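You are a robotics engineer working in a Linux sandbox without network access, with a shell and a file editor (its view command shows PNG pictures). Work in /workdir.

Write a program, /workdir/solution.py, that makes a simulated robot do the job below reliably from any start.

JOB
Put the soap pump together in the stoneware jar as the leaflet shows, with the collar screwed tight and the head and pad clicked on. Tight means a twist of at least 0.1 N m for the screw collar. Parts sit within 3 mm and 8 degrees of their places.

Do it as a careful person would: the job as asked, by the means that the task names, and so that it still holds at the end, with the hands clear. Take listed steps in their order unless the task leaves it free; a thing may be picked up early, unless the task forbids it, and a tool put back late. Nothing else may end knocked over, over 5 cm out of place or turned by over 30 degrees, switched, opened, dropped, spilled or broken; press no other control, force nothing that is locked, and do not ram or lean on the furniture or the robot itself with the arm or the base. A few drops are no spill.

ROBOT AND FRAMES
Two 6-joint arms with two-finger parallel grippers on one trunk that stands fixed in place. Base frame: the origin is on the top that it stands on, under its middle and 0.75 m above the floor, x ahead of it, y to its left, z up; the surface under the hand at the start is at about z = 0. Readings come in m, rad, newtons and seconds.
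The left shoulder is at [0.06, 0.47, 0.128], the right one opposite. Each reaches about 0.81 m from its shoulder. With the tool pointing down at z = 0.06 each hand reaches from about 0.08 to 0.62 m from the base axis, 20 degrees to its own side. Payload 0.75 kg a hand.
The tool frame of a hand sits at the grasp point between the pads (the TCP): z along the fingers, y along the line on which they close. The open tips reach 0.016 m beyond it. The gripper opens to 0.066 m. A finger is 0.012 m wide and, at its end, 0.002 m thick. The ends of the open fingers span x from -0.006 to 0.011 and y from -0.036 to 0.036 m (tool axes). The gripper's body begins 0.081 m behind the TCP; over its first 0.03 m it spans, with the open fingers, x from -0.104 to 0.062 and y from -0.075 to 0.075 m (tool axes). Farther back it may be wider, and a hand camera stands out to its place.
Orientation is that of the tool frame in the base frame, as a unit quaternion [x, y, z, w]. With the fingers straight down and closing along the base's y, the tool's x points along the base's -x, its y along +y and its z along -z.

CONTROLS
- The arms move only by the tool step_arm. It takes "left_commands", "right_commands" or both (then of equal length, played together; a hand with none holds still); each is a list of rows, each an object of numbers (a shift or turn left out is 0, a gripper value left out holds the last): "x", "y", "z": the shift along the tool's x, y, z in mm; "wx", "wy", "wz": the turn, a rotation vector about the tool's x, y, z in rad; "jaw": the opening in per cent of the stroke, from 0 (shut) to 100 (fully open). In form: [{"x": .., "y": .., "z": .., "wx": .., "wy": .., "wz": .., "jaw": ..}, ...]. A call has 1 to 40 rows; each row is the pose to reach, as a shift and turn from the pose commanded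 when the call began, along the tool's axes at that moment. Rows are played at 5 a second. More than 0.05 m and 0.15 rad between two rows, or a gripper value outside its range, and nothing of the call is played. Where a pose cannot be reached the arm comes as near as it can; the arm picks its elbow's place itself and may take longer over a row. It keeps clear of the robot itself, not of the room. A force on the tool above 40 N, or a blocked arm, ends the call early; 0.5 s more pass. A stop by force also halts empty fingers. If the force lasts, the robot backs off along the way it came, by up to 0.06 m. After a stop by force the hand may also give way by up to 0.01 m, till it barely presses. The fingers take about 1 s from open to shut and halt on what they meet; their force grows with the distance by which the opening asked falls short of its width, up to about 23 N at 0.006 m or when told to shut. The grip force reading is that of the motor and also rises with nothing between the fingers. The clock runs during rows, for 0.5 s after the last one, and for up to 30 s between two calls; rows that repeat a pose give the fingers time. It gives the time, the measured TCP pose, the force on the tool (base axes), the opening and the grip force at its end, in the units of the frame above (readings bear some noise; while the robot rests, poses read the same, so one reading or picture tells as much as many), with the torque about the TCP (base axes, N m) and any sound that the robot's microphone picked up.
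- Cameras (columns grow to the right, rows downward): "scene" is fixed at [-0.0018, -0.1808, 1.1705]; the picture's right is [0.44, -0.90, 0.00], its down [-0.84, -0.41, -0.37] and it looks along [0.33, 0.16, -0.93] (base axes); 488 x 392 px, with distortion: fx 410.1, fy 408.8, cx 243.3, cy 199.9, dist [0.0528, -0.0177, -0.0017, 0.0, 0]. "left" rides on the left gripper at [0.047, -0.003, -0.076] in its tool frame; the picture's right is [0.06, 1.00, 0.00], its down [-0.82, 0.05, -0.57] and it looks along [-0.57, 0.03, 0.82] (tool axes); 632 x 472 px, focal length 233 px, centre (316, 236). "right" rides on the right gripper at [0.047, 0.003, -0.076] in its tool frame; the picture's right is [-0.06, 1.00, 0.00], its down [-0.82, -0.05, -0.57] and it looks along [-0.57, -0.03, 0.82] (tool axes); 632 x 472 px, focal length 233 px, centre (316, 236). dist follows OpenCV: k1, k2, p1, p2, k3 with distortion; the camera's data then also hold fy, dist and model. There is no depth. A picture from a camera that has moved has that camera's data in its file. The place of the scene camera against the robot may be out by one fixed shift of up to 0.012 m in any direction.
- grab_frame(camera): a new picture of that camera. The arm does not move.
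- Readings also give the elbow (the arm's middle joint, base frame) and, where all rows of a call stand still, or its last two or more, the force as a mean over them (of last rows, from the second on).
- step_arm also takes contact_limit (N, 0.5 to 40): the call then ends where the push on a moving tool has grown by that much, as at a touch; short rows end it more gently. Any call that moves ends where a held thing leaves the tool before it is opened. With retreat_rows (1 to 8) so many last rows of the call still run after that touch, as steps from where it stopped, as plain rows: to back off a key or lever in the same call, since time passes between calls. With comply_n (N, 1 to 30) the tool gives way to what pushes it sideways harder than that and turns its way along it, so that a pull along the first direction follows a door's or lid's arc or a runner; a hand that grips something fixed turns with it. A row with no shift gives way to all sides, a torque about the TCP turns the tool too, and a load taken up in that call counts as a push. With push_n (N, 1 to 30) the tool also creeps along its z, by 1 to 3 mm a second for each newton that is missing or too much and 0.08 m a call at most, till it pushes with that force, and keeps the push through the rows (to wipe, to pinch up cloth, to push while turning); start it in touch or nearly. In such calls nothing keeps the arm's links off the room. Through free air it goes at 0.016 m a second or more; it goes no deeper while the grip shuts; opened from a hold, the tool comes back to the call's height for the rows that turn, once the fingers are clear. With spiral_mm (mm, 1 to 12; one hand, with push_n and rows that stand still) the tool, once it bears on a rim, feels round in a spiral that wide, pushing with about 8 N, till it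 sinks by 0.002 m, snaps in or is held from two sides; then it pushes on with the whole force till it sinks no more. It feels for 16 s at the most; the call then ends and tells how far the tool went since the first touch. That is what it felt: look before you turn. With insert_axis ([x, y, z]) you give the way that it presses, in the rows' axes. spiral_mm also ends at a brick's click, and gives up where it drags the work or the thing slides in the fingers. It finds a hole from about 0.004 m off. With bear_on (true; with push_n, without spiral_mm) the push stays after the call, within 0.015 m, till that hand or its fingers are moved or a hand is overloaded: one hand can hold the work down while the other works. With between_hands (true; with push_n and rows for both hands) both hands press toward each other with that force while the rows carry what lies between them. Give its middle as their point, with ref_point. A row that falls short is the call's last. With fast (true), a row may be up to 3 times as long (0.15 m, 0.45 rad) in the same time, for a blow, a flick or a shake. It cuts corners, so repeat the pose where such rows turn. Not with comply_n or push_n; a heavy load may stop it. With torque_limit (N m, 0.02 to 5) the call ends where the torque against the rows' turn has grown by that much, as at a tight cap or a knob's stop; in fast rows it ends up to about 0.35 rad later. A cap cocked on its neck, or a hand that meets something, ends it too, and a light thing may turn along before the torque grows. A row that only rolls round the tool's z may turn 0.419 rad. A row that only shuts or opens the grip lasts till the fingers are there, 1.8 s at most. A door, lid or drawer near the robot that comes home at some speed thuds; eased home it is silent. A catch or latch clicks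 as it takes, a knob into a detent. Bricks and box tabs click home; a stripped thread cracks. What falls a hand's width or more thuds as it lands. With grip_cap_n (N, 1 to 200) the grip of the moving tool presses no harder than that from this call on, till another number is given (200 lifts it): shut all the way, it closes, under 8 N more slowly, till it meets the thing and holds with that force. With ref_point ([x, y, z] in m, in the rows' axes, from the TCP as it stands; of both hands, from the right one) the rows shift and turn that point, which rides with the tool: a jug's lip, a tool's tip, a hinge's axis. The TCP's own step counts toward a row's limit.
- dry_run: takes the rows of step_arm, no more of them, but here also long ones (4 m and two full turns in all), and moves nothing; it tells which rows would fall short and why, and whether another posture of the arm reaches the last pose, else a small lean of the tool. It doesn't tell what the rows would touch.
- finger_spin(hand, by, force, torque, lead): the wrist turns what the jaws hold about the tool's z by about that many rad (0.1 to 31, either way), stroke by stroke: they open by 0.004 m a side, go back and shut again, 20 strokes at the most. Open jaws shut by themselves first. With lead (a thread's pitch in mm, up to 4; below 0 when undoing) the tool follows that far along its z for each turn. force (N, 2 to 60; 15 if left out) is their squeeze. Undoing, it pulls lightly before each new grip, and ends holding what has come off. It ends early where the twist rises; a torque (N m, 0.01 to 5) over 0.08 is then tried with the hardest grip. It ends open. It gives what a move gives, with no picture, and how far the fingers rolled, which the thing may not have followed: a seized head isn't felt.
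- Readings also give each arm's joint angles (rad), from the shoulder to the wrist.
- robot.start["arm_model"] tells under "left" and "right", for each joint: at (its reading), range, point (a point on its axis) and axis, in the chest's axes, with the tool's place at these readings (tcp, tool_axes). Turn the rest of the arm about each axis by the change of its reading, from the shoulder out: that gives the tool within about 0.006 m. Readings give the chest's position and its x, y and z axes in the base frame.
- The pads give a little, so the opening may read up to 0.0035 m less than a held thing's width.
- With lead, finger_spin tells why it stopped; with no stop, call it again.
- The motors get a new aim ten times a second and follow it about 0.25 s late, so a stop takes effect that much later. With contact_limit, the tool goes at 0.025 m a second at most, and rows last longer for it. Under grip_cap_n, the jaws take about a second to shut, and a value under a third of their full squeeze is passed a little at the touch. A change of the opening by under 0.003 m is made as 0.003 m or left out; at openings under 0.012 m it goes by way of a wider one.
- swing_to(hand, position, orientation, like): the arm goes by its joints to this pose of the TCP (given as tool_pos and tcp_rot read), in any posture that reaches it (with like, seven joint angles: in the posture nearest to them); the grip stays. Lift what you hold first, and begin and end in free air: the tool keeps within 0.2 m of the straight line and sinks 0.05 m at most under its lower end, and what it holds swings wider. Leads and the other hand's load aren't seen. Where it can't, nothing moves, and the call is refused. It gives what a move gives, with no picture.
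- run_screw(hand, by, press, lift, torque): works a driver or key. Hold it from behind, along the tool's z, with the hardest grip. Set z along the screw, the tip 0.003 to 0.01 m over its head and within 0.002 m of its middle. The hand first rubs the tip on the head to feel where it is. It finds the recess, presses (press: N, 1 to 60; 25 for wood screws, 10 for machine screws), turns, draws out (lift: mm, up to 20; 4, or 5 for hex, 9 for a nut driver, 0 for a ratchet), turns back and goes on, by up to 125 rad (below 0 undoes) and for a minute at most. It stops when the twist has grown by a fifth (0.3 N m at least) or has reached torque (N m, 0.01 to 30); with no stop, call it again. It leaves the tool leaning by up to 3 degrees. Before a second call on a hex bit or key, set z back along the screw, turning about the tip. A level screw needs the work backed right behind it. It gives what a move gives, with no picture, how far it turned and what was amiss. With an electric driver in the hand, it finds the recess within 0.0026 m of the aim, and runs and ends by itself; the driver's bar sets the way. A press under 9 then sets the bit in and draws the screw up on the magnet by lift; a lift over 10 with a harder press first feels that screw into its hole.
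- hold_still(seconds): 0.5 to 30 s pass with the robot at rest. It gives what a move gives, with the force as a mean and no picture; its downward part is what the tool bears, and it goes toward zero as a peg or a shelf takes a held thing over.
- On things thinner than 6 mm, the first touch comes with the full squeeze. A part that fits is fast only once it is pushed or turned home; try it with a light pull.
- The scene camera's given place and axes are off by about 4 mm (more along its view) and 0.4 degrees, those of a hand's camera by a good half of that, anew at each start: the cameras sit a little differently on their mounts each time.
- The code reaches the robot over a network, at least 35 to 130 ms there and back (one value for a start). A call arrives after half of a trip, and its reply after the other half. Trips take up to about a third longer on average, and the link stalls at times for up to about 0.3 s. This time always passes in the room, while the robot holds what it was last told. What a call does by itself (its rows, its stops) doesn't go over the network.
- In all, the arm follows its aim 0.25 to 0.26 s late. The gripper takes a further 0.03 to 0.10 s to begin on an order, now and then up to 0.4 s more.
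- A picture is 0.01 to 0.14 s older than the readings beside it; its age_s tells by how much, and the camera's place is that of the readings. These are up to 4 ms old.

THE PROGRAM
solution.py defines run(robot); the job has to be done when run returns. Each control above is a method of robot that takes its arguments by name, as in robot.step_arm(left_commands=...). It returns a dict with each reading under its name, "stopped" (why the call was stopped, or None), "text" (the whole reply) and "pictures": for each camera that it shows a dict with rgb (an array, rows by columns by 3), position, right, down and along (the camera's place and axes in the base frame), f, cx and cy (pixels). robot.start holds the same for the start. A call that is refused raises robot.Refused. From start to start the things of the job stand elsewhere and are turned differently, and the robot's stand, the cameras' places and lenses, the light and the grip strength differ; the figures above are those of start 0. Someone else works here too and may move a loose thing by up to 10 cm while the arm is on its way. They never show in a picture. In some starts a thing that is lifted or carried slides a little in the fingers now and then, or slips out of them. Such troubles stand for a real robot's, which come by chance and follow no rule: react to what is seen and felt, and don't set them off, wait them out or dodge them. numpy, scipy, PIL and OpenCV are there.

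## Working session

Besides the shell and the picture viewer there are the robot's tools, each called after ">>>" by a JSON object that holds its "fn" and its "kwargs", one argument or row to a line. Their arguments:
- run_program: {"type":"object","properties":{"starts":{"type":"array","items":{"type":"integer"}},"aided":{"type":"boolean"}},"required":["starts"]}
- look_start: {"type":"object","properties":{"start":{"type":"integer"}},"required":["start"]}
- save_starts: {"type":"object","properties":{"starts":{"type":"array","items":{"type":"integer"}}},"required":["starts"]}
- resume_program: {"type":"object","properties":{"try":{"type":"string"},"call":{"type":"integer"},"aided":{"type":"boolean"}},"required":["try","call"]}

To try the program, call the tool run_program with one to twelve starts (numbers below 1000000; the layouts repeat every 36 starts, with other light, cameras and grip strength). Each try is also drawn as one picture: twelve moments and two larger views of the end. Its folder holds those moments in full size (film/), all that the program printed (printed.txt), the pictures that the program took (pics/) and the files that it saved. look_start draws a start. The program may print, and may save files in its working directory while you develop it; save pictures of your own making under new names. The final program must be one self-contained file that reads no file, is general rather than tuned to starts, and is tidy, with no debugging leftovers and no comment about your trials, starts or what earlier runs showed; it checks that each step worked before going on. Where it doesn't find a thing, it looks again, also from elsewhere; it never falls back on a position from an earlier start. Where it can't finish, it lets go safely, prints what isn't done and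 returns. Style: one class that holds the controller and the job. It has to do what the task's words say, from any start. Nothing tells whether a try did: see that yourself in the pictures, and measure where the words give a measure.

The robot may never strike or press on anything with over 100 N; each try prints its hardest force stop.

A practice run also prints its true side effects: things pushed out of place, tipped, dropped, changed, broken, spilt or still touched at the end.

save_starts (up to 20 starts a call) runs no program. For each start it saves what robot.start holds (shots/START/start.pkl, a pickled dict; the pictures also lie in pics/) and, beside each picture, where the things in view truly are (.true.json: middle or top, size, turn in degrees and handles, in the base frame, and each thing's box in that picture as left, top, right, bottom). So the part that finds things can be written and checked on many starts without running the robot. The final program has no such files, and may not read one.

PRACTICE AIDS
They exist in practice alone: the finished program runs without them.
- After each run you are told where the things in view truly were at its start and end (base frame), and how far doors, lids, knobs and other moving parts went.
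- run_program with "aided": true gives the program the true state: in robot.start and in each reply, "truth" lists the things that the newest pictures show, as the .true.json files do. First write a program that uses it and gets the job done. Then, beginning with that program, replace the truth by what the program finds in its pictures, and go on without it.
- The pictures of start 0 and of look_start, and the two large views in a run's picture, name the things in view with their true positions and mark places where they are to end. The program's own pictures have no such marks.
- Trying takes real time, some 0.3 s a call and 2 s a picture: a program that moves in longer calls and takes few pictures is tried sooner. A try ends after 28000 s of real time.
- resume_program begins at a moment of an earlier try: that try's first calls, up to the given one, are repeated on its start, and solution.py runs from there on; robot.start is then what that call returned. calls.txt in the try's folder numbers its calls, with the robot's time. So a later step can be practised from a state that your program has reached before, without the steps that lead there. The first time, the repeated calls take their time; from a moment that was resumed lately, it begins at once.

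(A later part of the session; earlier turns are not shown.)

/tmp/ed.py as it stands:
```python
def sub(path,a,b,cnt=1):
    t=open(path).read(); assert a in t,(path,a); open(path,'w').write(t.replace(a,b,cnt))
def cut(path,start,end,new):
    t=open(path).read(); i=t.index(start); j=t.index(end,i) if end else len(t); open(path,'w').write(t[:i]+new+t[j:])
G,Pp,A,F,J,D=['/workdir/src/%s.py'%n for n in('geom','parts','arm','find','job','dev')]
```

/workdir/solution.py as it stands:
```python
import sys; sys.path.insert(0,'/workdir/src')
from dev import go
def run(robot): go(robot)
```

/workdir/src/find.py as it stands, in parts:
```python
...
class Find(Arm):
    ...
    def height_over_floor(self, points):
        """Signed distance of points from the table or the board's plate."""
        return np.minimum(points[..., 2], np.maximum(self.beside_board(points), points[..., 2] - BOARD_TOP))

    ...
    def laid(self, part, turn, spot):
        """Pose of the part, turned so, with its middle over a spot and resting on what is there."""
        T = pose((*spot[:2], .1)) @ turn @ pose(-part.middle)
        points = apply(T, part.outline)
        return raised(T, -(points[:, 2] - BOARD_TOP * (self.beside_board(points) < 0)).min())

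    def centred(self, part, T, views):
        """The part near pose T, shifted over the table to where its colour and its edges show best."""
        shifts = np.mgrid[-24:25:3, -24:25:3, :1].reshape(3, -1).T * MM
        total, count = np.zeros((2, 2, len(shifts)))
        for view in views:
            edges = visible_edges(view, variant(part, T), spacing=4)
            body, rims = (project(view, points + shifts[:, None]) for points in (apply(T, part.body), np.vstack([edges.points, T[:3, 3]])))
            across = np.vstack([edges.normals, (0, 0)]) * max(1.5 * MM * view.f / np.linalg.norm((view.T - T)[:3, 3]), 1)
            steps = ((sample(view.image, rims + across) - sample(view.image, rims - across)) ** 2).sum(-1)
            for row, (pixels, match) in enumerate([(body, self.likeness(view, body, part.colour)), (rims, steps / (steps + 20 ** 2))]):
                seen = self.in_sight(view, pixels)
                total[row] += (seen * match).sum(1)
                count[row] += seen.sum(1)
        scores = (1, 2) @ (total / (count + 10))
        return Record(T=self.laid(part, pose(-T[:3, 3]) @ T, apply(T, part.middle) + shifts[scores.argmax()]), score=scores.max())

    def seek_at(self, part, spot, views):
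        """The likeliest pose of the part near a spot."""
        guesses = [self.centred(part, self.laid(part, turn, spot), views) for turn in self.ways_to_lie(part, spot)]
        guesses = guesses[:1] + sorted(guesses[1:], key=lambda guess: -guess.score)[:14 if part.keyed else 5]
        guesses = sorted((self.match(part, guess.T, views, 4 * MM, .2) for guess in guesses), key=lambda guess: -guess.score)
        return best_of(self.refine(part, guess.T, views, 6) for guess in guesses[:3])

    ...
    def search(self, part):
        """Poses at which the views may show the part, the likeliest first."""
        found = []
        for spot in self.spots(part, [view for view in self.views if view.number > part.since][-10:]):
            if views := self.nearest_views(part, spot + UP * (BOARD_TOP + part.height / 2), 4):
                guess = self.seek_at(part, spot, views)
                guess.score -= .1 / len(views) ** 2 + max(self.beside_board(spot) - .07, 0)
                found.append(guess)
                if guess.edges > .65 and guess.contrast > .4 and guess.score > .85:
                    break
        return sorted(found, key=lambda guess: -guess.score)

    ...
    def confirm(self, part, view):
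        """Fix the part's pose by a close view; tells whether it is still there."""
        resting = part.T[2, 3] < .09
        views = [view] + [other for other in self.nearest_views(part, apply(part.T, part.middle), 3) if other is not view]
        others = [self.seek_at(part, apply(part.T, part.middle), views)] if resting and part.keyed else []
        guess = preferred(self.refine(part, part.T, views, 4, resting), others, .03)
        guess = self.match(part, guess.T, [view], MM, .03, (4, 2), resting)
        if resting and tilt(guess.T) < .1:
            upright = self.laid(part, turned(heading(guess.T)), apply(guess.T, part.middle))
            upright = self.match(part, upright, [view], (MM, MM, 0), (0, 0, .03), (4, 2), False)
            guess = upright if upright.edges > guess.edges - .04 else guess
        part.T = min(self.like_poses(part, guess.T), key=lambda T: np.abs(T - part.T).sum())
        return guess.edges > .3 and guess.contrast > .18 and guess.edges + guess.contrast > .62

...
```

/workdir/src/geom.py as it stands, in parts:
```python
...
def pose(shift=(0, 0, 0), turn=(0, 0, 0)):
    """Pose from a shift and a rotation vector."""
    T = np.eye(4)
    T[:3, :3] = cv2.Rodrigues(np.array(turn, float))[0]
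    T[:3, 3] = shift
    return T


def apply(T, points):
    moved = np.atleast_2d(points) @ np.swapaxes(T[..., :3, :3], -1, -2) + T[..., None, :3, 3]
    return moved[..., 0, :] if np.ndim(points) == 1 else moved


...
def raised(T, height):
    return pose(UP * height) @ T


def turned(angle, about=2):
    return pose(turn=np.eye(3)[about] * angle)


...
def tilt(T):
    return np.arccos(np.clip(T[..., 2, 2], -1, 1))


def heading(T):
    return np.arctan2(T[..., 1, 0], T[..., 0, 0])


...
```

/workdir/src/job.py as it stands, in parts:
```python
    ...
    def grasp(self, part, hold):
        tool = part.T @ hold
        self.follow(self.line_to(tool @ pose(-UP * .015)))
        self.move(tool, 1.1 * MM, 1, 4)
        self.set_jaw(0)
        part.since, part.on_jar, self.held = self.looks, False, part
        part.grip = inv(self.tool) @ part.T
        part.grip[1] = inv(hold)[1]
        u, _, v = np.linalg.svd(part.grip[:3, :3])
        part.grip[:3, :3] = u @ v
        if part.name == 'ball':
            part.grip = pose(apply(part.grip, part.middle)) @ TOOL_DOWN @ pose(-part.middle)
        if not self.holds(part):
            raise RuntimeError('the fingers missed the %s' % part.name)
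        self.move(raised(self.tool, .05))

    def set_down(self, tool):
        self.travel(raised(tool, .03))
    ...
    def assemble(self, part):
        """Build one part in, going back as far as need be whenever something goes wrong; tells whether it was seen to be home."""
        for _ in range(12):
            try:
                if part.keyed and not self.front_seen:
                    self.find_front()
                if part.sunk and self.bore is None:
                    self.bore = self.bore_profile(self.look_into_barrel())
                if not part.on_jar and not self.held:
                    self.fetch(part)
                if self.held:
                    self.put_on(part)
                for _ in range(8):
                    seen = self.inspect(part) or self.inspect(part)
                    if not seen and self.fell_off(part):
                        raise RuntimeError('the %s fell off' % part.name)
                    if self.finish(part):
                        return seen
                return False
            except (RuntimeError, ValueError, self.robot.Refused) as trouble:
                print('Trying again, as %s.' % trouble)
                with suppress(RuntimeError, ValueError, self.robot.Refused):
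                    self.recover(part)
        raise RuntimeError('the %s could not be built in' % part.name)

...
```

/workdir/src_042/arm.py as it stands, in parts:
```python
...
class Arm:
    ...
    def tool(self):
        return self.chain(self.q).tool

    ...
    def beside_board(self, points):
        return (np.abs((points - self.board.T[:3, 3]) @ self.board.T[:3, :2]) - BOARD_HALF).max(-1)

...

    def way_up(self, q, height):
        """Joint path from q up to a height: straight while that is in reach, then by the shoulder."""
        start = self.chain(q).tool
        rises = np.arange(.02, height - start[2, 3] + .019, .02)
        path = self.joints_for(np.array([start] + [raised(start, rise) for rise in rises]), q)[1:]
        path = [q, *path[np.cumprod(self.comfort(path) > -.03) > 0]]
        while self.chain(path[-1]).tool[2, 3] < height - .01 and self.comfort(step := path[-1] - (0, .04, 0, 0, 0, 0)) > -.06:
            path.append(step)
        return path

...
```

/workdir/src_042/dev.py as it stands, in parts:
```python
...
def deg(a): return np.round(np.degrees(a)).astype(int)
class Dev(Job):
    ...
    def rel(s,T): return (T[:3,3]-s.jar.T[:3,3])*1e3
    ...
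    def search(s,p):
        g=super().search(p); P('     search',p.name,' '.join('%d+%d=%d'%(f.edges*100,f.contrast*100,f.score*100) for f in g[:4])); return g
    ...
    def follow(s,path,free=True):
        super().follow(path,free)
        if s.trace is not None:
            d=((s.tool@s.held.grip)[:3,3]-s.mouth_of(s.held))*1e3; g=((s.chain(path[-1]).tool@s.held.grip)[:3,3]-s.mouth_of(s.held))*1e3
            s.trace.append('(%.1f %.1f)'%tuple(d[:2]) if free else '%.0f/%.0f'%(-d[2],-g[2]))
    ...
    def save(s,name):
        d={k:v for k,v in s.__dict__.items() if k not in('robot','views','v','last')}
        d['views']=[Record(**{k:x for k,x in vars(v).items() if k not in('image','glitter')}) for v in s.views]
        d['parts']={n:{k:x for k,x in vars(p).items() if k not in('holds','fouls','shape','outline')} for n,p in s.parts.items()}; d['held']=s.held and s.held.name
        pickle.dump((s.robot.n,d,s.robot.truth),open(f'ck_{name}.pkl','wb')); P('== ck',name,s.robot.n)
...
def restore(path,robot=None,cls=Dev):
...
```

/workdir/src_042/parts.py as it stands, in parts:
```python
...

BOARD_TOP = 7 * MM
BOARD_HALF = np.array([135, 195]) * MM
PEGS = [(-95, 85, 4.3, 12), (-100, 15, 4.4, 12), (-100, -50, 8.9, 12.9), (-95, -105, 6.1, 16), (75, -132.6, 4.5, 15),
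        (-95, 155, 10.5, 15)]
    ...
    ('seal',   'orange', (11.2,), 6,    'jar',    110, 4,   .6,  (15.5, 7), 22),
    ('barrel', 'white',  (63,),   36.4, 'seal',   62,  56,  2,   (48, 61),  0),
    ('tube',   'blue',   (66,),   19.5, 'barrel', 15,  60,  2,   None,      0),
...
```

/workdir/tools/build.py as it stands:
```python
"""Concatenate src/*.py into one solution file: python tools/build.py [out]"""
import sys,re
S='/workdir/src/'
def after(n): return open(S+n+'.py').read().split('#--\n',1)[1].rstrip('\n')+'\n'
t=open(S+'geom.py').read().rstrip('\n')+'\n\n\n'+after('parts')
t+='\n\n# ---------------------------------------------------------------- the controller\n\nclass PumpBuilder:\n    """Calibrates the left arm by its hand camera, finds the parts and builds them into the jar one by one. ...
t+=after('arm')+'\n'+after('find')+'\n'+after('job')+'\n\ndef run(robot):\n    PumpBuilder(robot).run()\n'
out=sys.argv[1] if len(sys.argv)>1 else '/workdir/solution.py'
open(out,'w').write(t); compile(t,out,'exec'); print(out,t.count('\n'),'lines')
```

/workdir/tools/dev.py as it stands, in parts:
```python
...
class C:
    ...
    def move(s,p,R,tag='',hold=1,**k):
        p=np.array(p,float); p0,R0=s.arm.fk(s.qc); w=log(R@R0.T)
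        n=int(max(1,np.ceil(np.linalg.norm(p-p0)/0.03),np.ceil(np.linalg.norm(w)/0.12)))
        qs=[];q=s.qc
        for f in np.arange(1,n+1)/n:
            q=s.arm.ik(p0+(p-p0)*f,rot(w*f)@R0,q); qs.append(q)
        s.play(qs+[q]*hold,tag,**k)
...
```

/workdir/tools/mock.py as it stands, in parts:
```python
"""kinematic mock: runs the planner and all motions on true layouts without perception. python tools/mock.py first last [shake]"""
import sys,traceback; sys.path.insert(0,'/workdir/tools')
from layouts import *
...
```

```bash
cd /workdir; cp -r src src_046; cat > /tmp/e1.py <<'EOF'
import sys; sys.path.insert(0,'/workdir/tools')
from ed import *
sub(Pp,"('barrel', 'white',  (63,),   36.4, 'seal',   62,  56,  2,","('barrel', 'white',  (62,),   36.4, 'seal',   62,  55,  2,")
sub(Pp,"BOARD_TOP = 7 * MM\n","BOARD_TOP = 7 * MM\nRACK_TOP = 42.5 * MM\n")
sub(A,'''    def way_up(self, q, height):''','''    def way_up(self, q, height, stride=.02):''')
sub(A,"rises = np.arange(.02, height - start[2, 3] + .019, .02)","rises = np.arange(stride, height - start[2, 3] + stride - MM, stride)")
sub(J,"        self.move(raised(self.tool, .05))\n\n    def set_down","        self.follow(self.way_up(self.q, self.tool[2, 3] + .05, .01))\n\n    def set_down")
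sub(J,"        self.move(tool, 1.1 * MM, 1, 4)\n","        self.move(tool, 1.1 * MM, 1)\n")
sub(J,'''        for _ in range(12):
            try:
                if part.keyed and not self.front_seen:''','''        last_look = self.looks + 100
        for _ in range(12):
            if self.looks > last_look:
                break
            try:
                if part.keyed and not self.front_seen:''')
sub(F,'''        """Signed distance of points from the table or the board's plate."""
        return''','''        """Signed distance of a part's points from the table or the board's plate, or from the rack if they lie that high."""
        if points[:, 2].min() > RACK_TOP - .012:
            return points[:, 2] - RACK_TOP
        return''')
sub(F,'''        """Pose of the part, turned so, with its middle over a spot and resting on what is there."""
        T = pose((*spot[:2], .1)) @ turn @ pose(-part.middle)
        points = apply(T, part.outline)
        return raised(T, -(points[:, 2] - BOARD_TOP * (self.beside_board(points) < 0)).min())
''','''        """Pose of the part, turned so, with its middle over a spot and resting on what is there."""
        T = pose((*spot[:2], .1)) @ turn @ pose(-part.middle)
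        points = apply(T, part.outline)
        floor = RACK_TOP if spot[2] > RACK_TOP - .012 else BOARD_TOP * (self.beside_board(points) < 0)
        return raised(T, -(points[:, 2] - floor).min())

    @staticmethod
    def spot_under(part, T):
        return np.r_[apply(T, part.middle)[:2], apply(T, part.outline)[:, 2].min()]
''')
sub(F,"self.laid(part, pose(-T[:3, 3]) @ T, apply(T, part.middle) + shifts[scores.argmax()])","self.laid(part, pose(-T[:3, 3]) @ T, self.spot_under(part, T) + shifts[scores.argmax()])")
sub(F,"others = [self.seek_at(part, apply(part.T, part.middle), views)]","others = [self.seek_at(part, self.spot_under(part, part.T), views)]")
sub(F,"upright = self.laid(part, turned(heading(guess.T)), apply(guess.T, part.middle))","upright = self.laid(part, turned(heading(guess.T)), self.spot_under(part, guess.T))")
sub(F,'''        """Poses at which the views may show the part, the likeliest first."""
        found = []
        for spot in self.spots(part, [view for view in self.views if view.number > part.since][-10:]):
''','''        """Poses at which the views may show the part, the likeliest first; one that was lost may also be on the rack."""
        found, spots = [], self.spots(part, [view for view in self.views if view.number > part.since][-10:])
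        rack = apply(self.board.T, np.array([(.075, y, RACK_TOP) for y in (.107, .159)]))
        for spot in spots + list(rack) * (part.tries > 0):
''')
EOF
python /tmp/e1.py; cat > /tmp/t1.py <<'EOF'
import sys; sys.path.insert(0,'/workdir/src')
from dev import *
s=restore('/workdir/runs/046_start23/ck_trouble119.pkl')
print([v.number for v in s.views], s.parts['barrel'].since, s.parts['barrel'].tries)
s0=restore('/workdir/runs/046_start23/ck_trouble70.pkl'); print(s0.looks)
p=s.parts['barrel']; allv=s.views
for n in range(1,8):
    s.views=allv[:n]; p.since=allv[0].number-1; p.T=None
    g=s.search(p)
    print(n,[(np.round(s.rel(x.T)),int(deg(tilt(x.T))),round(x.score,2)) for x in g[:3]])
EOF
export OMP_NUM_THREADS=1 OPENBLAS_NUM_THREADS=1; time python /tmp/t1.py; sed -n 66,130p runs/046_start23/calls.txt | cut -c1-150
```

```text
[20, 21, 22, 23, 24, 25, 26, 27, 28, 29, 30, 31, 32, 33, 34, 35] 22 1
14
     search barrel 50+38=51 25+32=28 22+26=25 23+25=24
1 [(array([271., -25.,   8.]), 87, np.float64(0.52)), (array([246., -73.,  -4.]), 22, np.float64(0.28)), (array([-45., 134.,   3.]), 22, np.float64(0.25))]
     search barrel 67+66=90 52+30=54 39+41=49 52+17=49
2 [(array([ 58., 140.,  36.]), 1, np.float64(0.91)), (array([ 60., 190.,  50.]), 122, np.float64(0.55)), (array([ 63., 119.,  38.]), 19, np.float64(0.5))]
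     search barrel 64+48=86 46+17=45 26+38=40 25+38=40
3 [(array([ 58., 140.,  36.]), 1, np.float64(0.86)), (array([278., -20.,  13.]), 92, np.float64(0.46)), (array([ 52., 131.,  12.]), 86, np.float64(0.41))]
     search barrel 41+32=56 40+20=49 46+16=45 37+16=39
4 [(array([ 58., 140.,  36.]), 1, np.float64(0.57)), (array([ 57., 141.,  37.]), 13, np.float64(0.49)), (array([274., -21.,  17.]), 95, np.float64(0.45))]
     search barrel 47+17=46 33+36=46 33+24=45 34+35=44
5 [(array([274., -21.,  15.]), 93, np.float64(0.47)), (array([-38., 150.,  66.]), 171, np.float64(0.46)), (array([ 58., 141.,  36.]), 0, np.float64(0.45))]
     search barrel 35+39=49 34+24=45 46+17=45 31+18=38
6 [(array([-39., 150.,  66.]), 171, np.float64(0.49)), (array([ 58., 141.,  36.]), 0, np.float64(0.46)), (array([274., -21.,  14.]), 92, np.float64(0.46))]
     search barrel 47+18=46 31+34=43 29+34=41 29+19=36
7 [(array([273., -21.,  14.]), 92, np.float64(0.47)), (array([-38., 150.,  66.]), 171, np.float64(0.44)), (array([-39., 149.,  66.]), 170, np.float64(0.42))]
66 180.4 s step_arm
67 181.6 s step_arm
68 183.9 s step_arm
69 185.9 s step_arm
70 189.4 s step_arm
71 190.8 s step_arm
72 193.4 s step_arm
73 194.7 s step_arm
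74 202.8 s step_arm
75 202.8 s grab_frame
76 209.1 s step_arm
77 209.2 s grab_frame
78 219.6 s step_arm
79 219.6 s grab_frame
80 230.2 s step_arm
81 230.3 s grab_frame
82 240.9 s step_arm
83 240.9 s grab_frame
84 252.1 s step_arm
85 252.2 s grab_frame
86 264.2 s step_arm
87 264.3 s grab_frame
88 274.5 s step_arm
89 274.6 s grab_frame
90 288.8 s step_arm
91 288.9 s grab_frame
92 295.8 s step_arm
93 295.9 s grab_frame
94 303.1 s step_arm
95 303.2 s grab_frame
96 315.8 s step_arm
97 315.9 s grab_frame
98 330.3 s step_arm
99 333.7 s step_arm
100 333.8 s grab_frame
101 348.6 s step_arm
102 349.6 s step_arm
103 349.7 s grab_frame
104 364.9 s step_arm
105 365.0 s grab_frame
106 378.6 s step_arm
107 378.7 s grab_frame
108 393.1 s step_arm
109 393.2 s grab_frame
110 405.7 s step_arm
111 405.8 s grab_frame
112 422.4 s step_arm
113 423.1 s step_arm
114 423.2 s grab_frame
115 440.5 s step_arm
116 441.5 s step_arm
117 441.6 s grab_frame
118 457.0 s step_arm
119 457.0 s grab_frame
120 458.5 s step_arm
121 460.5 s step_arm
122 477.4 s step_arm
123 483.2 s step_arm
124 483.3 s grab_frame
125 496.4 s step_arm
126 496.5 s grab_frame
127 510.8 s step_arm
128 510.8 s grab_frame
129 523.4 s step_arm
130 523.5 s grab_frame
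real	1m1.857s
user	1m0.128s
sys	0m0.441s
```

```bash
cd /workdir; export OMP_NUM_THREADS=1 OPENBLAS_NUM_THREADS=1; (python tools/mock.py 0 18 > /tmp/m1.txt 2>&1 &  python tools/mock.py 18 36 > /tmp/m2.txt 2>&1; wait); cat /tmp/m1.txt /tmp/m2.txt | cut -c1-160 | tail -45; python tools/build.py; python - <<'EOF'
import ast,re
t=open('/workdir/solution.py').read(); tree=ast.parse(t)
defs=[n.name for n in ast.walk(tree) if isinstance(n,ast.FunctionDef)]+[x.id for n in tree.body if isinstance(n,ast.Assign) for x in n.targets if isinstance(x,ast.Name)]
print('unused',[d for d in set(defs) if len(re.findall(r'\b%s\b'%d,t))<2])
for f in ast.walk(tree):
    if isinstance(f,ast.FunctionDef):
        st={n.id for n in ast.walk(f) if isinstance(n,ast.Name) and isinstance(n.ctx,ast.Store)}|{a.arg for a in f.args.args}
        ld={n.id for n in ast.walk(f) if isinstance(n,ast.Name) and isinstance(n.ctx,ast.Load)}
        if st-ld-{'_'}: print(f.name,st-ld-{'_'})
print(max(map(len,t.split('\n'))))
EOF
```

```text
0 rows 2904 calls 272 22s  ba30 sp15 gu15 co15 sl15 he120 stage:head he75
1 rows 3037 calls 272 13s  ba30 he75
2 rows 3046 calls 272 15s  ba30 he75
3 rows 3068 calls 272 14s  ba15 sp15 gu30 sl15 he90
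4 rows 2990 calls 272 14s  ba15 sp75 co45 he75
5 rows 2970 calls 272 14s  ba30 sl15 he60
6 rows 3238 calls 281 15s  ba30 sp15 sl15 he75
7 rows 2993 calls 272 14s  sp75 gu15 he60
8 rows 2972 calls 272 15s  sl15 he90
9 rows 2792 calls 263 15s  ba15 sl15 he75
10 rows 2850 calls 263 15s  ba30 co45 sl15 he90
11 rows 3089 calls 272 15s  ba15 sp15 co30 sl15 he75
12 rows 3102 calls 281 21s  ba15 sp75 co15 sl15 he105 stage:head he60
13 rows 3004 calls 272 14s  ba15 sp75 sl15 he75
14 rows 3186 calls 281 13s  ba15 sp15 co15 sl60 he90
15 rows 3094 calls 272 13s  ba30 sp75 co15 he90
16 rows 2980 calls 272 13s  sp15 sl15 he60
17 rows 2925 calls 272 18s  ba15 sp15 co15 sl15 he105 stage:head he75
18 rows 2907 calls 272 15s  sp15 sl15 he75
19 rows 3114 calls 272 14s  ba15 sp15 sl15 he60
20 rows 3135 calls 281 14s  ba15 sp15 gu15 co30 sl30 he75
21 rows 3117 calls 272 14s ['ball'] ba30 sp75 sl15 he45
22 rows 2917 calls 263 14s ['ball'] ba30 co45 sl15 he90
23 rows 2946 calls 272 14s  sp75 co15 sl15 he90
24 rows 3162 calls 272 15s  ba30 gu30 sl15 he75
25 rows 2760 calls 263 14s  ba15 gu15 he60
26 rows 2837 calls 263 15s  ba15 sp15 co15 sl15 he45
27 rows 2900 calls 263 15s  ba30 co15 he90
28 rows 2951 calls 272 14s  ba30 sp15 gu30 sl15 he45
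29 rows 3116 calls 272 14s  ba15 sp75 co15 sl15 he90
30 rows 2949 calls 272 14s  sp15 gu15 co30 he75
31 rows 2828 calls 263 15s  gu15 co45 he75
32 rows 2989 calls 272 14s  ba15 sp15 co15 sl15 he60
33 rows 3075 calls 272 13s  ba15 sp15 sl15 he75
34 rows 2868 calls 272 12s  sp15 gu15 sl45 he90
35 rows 2857 calls 263 13s  ba30 sl15 he90
/workdir/solution.py 1703 lines
unused ['__init__']
fit {'information'}
find_mount {'self'}
find_jar {'self'}
ways_to_rest {'self'}
151
```

```bash
cd /workdir; cp solution.py candidate_047.py
```

```text
(no output)
```

>>> {"fn": "run_program", "kwargs": {
  "starts": [2024,2025,2032,2034]
}}

```text
start 2024: the program ran to its end; ended at 3176 s after 863 calls; force stops 0; side effects: none; picture: runs/047_start2024/film.png
truly, at the start (base frame, m): neck seal middle [0.265, 0.325, 0.013], turned -90.0 degrees; pump barrel middle [0.435, 0.33, 0.039], turned -90.0 degrees; dip tube middle [0.435, 0.27, 0.04], turned -90.0 degrees; pump spring middle [0.213, -0.006, 0.014], turned -151.0 degrees; piston middle [0.265, 0.005, 0.038], turned -90.0 degrees; guide ring middle [0.282, 0.265, 0.017], turned -46.0 degrees; lock sleeve middle [0.218, 0.249, 0.012], turned 37.0 degrees; screw collar middle [0.331, 0.068, 0.021], turned -146.0 degrees; spout head middle [0.416, 0.005, 0.016], turned 59.0 degrees; thumb pad middle [0.34, 0.325, 0.013], turned -90.0 degrees; white spray button middle [0.399, 0.446, 0.109], slid to -0.0 (shut 0.0, open 0.005); spray hood middle [0.399, 0.446, 0.106], turned -25.0 degrees; blue spray button middle [0.461, 0.436, 0.124], slid to -0.0 (shut 0.0, open 0.005); spray top middle [0.399, 0.446, 0.053], turned -25.0 degrees; spray top middle [0.461, 0.436, 0.061], turned 20.0 degrees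; soap pump middle [0.562, 0.451, 0.163], slid to -0.0 (shut 0.0, open 0.011)
truly, at the end (base frame, m): guide ring middle [0.379, 0.171, 0.137], turned -100.0 degrees; lock sleeve middle [0.373, 0.171, 0.154], turned -93.0 degrees; screw collar middle [0.379, 0.171, 0.126], turned -63.0 degrees; spout head middle [0.359, 0.173, 0.178], turned -96.0 degrees; thumb pad middle [0.378, 0.171, 0.194], turned -140.0 degrees; stoneware jar middle [0.379, 0.171, 0.066], turned -95.0 degrees; bottle cap middle [0.3, -0.33, 0.081], turned -85.0 degrees; bottle cap middle [0.39, -0.335, 0.081], turned -95.0 degrees; parts board middle [0.36, 0.17, 0.022], turned -90.0 degrees; medium travel bottle middle [0.3, -0.33, 0.043], turned -85.0 degrees; blue spray button middle [0.461, 0.436, 0.124], slid to -0.0 (shut 0.0, open 0.005); medium travel bottle middle [0.39, -0.335, 0.043], turned -95.0 degrees; white spray button middle [0.399, 0.446, 0.109], slid to -0.0 (shut 0.0, open 0.005); spray hood middle [0.399, 0.446, 0.106], turned -25.0 degrees; spray top middle [0.461, 0.436, 0.061], turned 20.0 degrees; spray top middle [0.399, 0.446, 0.053], turned -25.0 degrees
truly, parts that move: white spray button slides from 0 (shut) to 5 (open) mm: -0 at the start, -0 to -0 on the way, -0 at the end; blue spray button slides from 0 (shut) to 5 (open) mm: -0 at the start, -0 to -0 on the way, -0 at the end; soap pump slides from 0 (shut) to 11 (open) mm: -0 at the start, -0 to -0 on the way, -0 at the end; pump swivel turns from 0 (shut) to 360 (open) degrees: 0 at the start, 0 to 0 on the way, 0 at the end
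Trying again, as the seal was not found.
Trying again, as the seal was not found.
Trying again, as the seal was not found.
Trying again, as the seal was not found.
Trying again, as the seal was not found.
Trying again, as the jar had to be found again.
Trying again, as the fingers missed the sleeve.
Trying again, as the head would not go in.
The soap pump is put together.

start 2025: the program ran to its end; ended at 1036 s after 440 calls; force stops 0; side effects: none; picture: runs/047_start2025/film.png
truly, at the start (base frame, m): neck seal middle [0.265, 0.325, 0.013], turned -90.0 degrees; pump barrel middle [0.435, 0.33, 0.039], turned -90.0 degrees; dip tube middle [0.435, 0.27, 0.04], turned -90.0 degrees; valve ball middle [0.276, 0.25, 0.014], turned -3.0 degrees; pump spring middle [0.391, 0.304, 0.021], turned -119.0 degrees; piston middle [0.265, 0.005, 0.038], turned -90.0 degrees; guide ring middle [0.212, 0.253, 0.01], turned 28.0 degrees; lock sleeve middle [0.274, 0.152, 0.014], turned -108.0 degrees; screw collar middle [0.337, 0.045, 0.021], turned 28.0 degrees; spout head middle [0.461, 0.011, 0.016], turned -170.0 degrees; thumb pad middle [0.34, 0.325, 0.013], turned -90.0 degrees; white spray button middle [0.399, 0.446, 0.109], slid to -0.0 (shut 0.0, open 0.005); spray hood middle [0.399, 0.446, 0.106], turned -25.0 degrees; blue spray button middle [0.461, 0.436, 0.124], slid to -0.0 (shut 0.0, open 0.005); spray top middle [0.399, 0.446, 0.053], turned -25.0 degrees; spray top middle [0.461, 0.436, 0.061], turned 20.0 degrees
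truly, at the end (base frame, m): guide ring middle [0.38, 0.171, 0.137], turned 46.0 degrees; lock sleeve middle [0.375, 0.171, 0.154], turned -91.0 degrees; screw collar middle [0.38, 0.171, 0.126], turned -133.0 degrees; spout head middle [0.36, 0.172, 0.178], turned -90.0 degrees; thumb pad middle [0.379, 0.171, 0.194], turned -169.0 degrees; stoneware jar middle [0.38, 0.171, 0.066], turned -91.0 degrees; bottle cap middle [0.3, -0.33, 0.081], turned -85.0 degrees; bottle cap middle [0.39, -0.335, 0.081], turned -95.0 degrees; parts board middle [0.36, 0.17, 0.022], turned -90.0 degrees; medium travel bottle middle [0.3, -0.33, 0.043], turned -85.0 degrees; medium travel bottle middle [0.39, -0.335, 0.043], turned -95.0 degrees; blue spray button middle [0.461, 0.436, 0.124], slid to -0.0 (shut 0.0, open 0.005); white spray button middle [0.399, 0.446, 0.109], slid to -0.0 (shut 0.0, open 0.005); spray hood middle [0.399, 0.446, 0.106], turned -25.0 degrees; spray top middle [0.461, 0.436, 0.061], turned 20.0 degrees; spray top middle [0.399, 0.446, 0.053], turned -25.0 degrees
truly, parts that move: white spray button slides from 0 (shut) to 5 (open) mm: -0 at the start, -0 to -0 on the way, -0 at the end; blue spray button slides from 0 (shut) to 5 (open) mm: -0 at the start, -0 to -0 on the way, -0 at the end; pump swivel turns from 0 (shut) to 360 (open) degrees: 0 at the start, 0 to 0 on the way, 0 at the end; soap pump slides from 0 (shut) to 11 (open) mm: -0 at the start, -0 to -0 on the way, -0 at the end
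The soap pump is put together.

start 2032: the program ran to its end; ended at 1041 s after 471 calls; force stops 0; side effects: none; picture: runs/047_start2032/film.png
truly, at the start (base frame, m): neck seal middle [0.265, 0.325, 0.013], turned -90.0 degrees; pump barrel middle [0.435, 0.33, 0.039], turned -90.0 degrees; dip tube middle [0.435, 0.27, 0.04], turned -90.0 degrees; valve ball middle [0.232, 0.127, 0.014], turned 85.0 degrees; pump spring middle [0.484, 0.174, 0.021], turned 119.0 degrees; piston middle [0.265, 0.005, 0.038], turned -90.0 degrees; guide ring middle [0.214, 0.191, 0.01], turned 134.0 degrees; lock sleeve middle [0.273, 0.21, 0.014], turned -70.0 degrees; screw collar middle [0.342, 0.064, 0.021], turned 16.0 degrees; spout head middle [0.379, -0.008, 0.015], turned -56.0 degrees; thumb pad middle [0.34, 0.325, 0.013], turned -90.0 degrees; white spray button middle [0.399, 0.446, 0.109], slid to -0.0 (shut 0.0, open 0.005); spray hood middle [0.399, 0.446, 0.106], turned -25.0 degrees; blue spray button middle [0.461, 0.436, 0.124], slid to -0.0 (shut 0.0, open 0.005); bottle cap middle [0.3, -0.33, 0.081], turned -85.0 degrees; spray top middle [0.399, 0.446, 0.053], turned -25.0 degrees
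truly, at the end (base frame, m): guide ring middle [0.38, 0.172, 0.137], turned 145.0 degrees; lock sleeve middle [0.375, 0.173, 0.154], turned -98.0 degrees; screw collar middle [0.381, 0.171, 0.126], turned -122.0 degrees; spout head middle [0.361, 0.175, 0.178], turned -99.0 degrees; thumb pad middle [0.38, 0.172, 0.194], turned -98.0 degrees; stoneware jar middle [0.381, 0.171, 0.066], turned -98.0 degrees; bottle cap middle [0.3, -0.33, 0.081], turned -85.0 degrees; bottle cap middle [0.39, -0.335, 0.081], turned -95.0 degrees; parts board middle [0.36, 0.17, 0.022], turned -90.0 degrees; medium travel bottle middle [0.3, -0.33, 0.043], turned -85.0 degrees; blue spray button middle [0.461, 0.436, 0.124], slid to -0.0 (shut 0.0, open 0.005); medium travel bottle middle [0.39, -0.335, 0.043], turned -95.0 degrees; spray top middle [0.461, 0.436, 0.061], turned 20.0 degrees; spray top middle [0.399, 0.446, 0.053], turned -25.0 degrees; soap pump middle [0.562, 0.451, 0.163], slid to -0.0 (shut 0.0, open 0.011); pump swivel middle [0.558, 0.451, 0.143], turned to 0.0 degrees (shut 0.0, open 360.0)
truly, parts that move: white spray button slides from 0 (shut) to 5 (open) mm: -0 at the start, -0 to -0 on the way, -0 at the end; blue spray button slides from 0 (shut) to 5 (open) mm: -0 at the start, -0 to -0 on the way, -0 at the end; soap pump slides from 0 (shut) to 11 (open) mm: -0 at the start, -0 to -0 on the way, -0 at the end; pump swivel turns from 0 (shut) to 360 (open) degrees: 0 at the start, 0 to 0 on the way, 0 at the end
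The soap pump is put together.

start 2034: the program ran to its end; ended at 957 s after 435 calls; force stops 0; side effects: none; picture: runs/047_start2034/film.png
truly, at the start (base frame, m): neck seal middle [0.265, 0.325, 0.013], turned -90.0 degrees; pump barrel middle [0.435, 0.33, 0.039], turned -90.0 degrees; dip tube middle [0.435, 0.27, 0.04], turned -90.0 degrees; valve ball middle [0.228, 0.172, 0.014], turned -88.0 degrees; pump spring middle [0.489, 0.092, 0.021], turned 148.0 degrees; piston middle [0.265, 0.005, 0.038], turned -90.0 degrees; guide ring middle [0.245, 0.227, 0.017], turned -73.0 degrees; lock sleeve middle [0.213, 0.095, 0.01], turned -117.0 degrees; screw collar middle [0.347, 0.062, 0.021], turned 89.0 degrees; spout head middle [0.413, -0.006, 0.016], turned -136.0 degrees; thumb pad middle [0.34, 0.325, 0.013], turned -90.0 degrees; bottle cap middle [0.3, -0.33, 0.081], turned -85.0 degrees; bottle cap middle [0.39, -0.335, 0.081], turned -95.0 degrees; white spray button middle [0.399, 0.446, 0.109], slid to -0.0 (shut 0.0, open 0.005); spray hood middle [0.399, 0.446, 0.106], turned -25.0 degrees; medium travel bottle middle [0.3, -0.33, 0.043], turned -85.0 degrees
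truly, at the end (base frame, m): guide ring middle [0.381, 0.17, 0.137], turned -93.0 degrees; lock sleeve middle [0.375, 0.17, 0.154], turned -91.0 degrees; screw collar middle [0.381, 0.17, 0.126], turned -130.0 degrees; spout head middle [0.361, 0.171, 0.178], turned -91.0 degrees; thumb pad middle [0.38, 0.17, 0.194], turned -72.0 degrees; stoneware jar middle [0.381, 0.17, 0.066], turned -91.0 degrees; bottle cap middle [0.3, -0.33, 0.081], turned -85.0 degrees; parts board middle [0.36, 0.17, 0.022], turned -90.0 degrees; bottle cap middle [0.39, -0.335, 0.081], turned -95.0 degrees; medium travel bottle middle [0.3, -0.33, 0.043], turned -85.0 degrees; blue spray button middle [0.461, 0.436, 0.124], slid to -0.0 (shut 0.0, open 0.005); medium travel bottle middle [0.39, -0.335, 0.043], turned -95.0 degrees; white spray button middle [0.399, 0.446, 0.109], slid to -0.0 (shut 0.0, open 0.005); spray hood middle [0.399, 0.446, 0.106], turned -25.0 degrees; spray top middle [0.461, 0.436, 0.061], turned 20.0 degrees; spray top middle [0.399, 0.446, 0.053], turned -25.0 degrees
truly, parts that move: white spray button slides from 0 (shut) to 5 (open) mm: -0 at the start, -0 to -0 on the way, -0 at the end; blue spray button slides from 0 (shut) to 5 (open) mm: -0 at the start, -0 to -0 on the way, -0 at the end; soap pump slides from 0 (shut) to 11 (open) mm: -0 at the start, -0 to -0 on the way, -0 at the end
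The soap pump is put together.
```

```bash
cd /workdir; cmp solution.py candidate_047.py && echo same; ls runs/047_start2024 runs/047_start2024/pics | head -30; ls runs/047_start2024/pics | wc -l
```

```text
same
runs/047_start2024:
calls.txt
film
film.png
pics
printed.txt
solution.py

runs/047_start2024/pics:
000_left.json
000_left.png
000_right.json
000_right.png
000_scene.json
000_scene.png
003_left.json
003_left.png
007_left.json
007_left.png
010_left.json
010_left.png
014_left.json
014_left.png
017_left.json
017_left.png
021_left.json
021_left.png
025_left.json
025_left.png
028_left.json
438
```

View /workdir/runs/047_start2024/film.png

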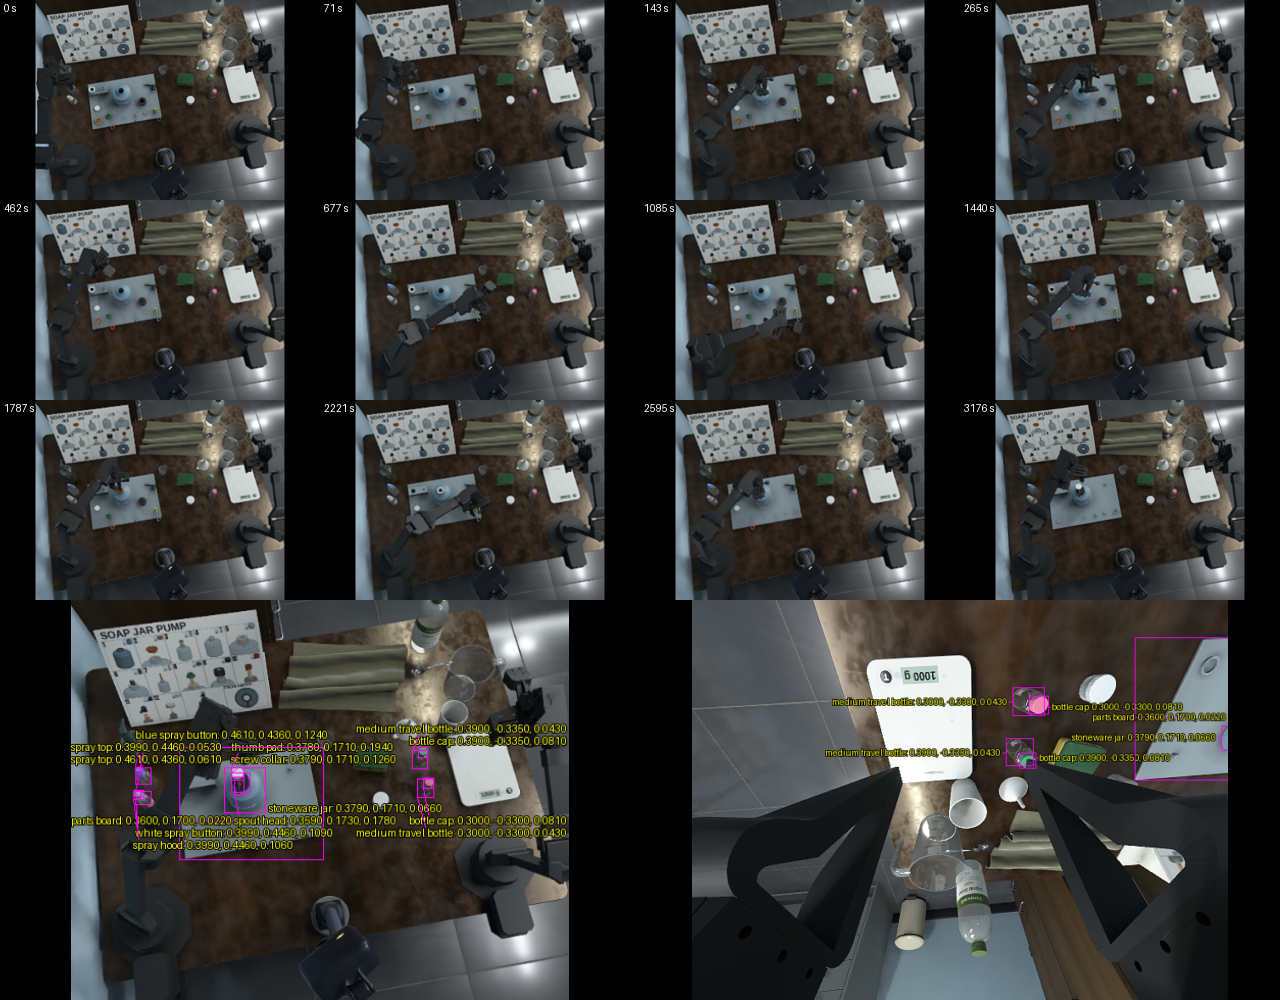

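>>> {"fn": "save_starts", "kwargs": {
  "starts": [2024]
}}

```text
shots/2024: start.pkl, pics/000_scene.true.json, pics/000_right.true.json, pics/000_left.true.json
```

```bash
cd /workdir; cat runs/047_start2024/pics/003_left.json; python - <<'EOF'
from PIL import Image
import glob
fs=sorted(glob.glob('/workdir/runs/047_start2024/pics/*_left.png'))[1:13]
W=Image.new('RGB',(4*400,3*300))
for i,f in enumerate(fs): W.paste(Image.open(f).resize((400,300)),(i%4*400,i//4*300))
W.save('/workdir/view/s2024.png'); print([f[-12:-9] for f in fs])
EOF
```

```text
{"position": [0.3178, 0.2305, 0.2807], "right": [-0.0562, 0.9981, 0.0231], "down": [0.976, 0.05, 0.2121], "along": [0.2106, 0.0344, -0.977], "f": 233.3, "cx": 316.0, "cy": 236.0, "age_s": 0.044}['003', '007', '010', '014', '017', '021', '025', '028', '031', '034', '037', '041']
```

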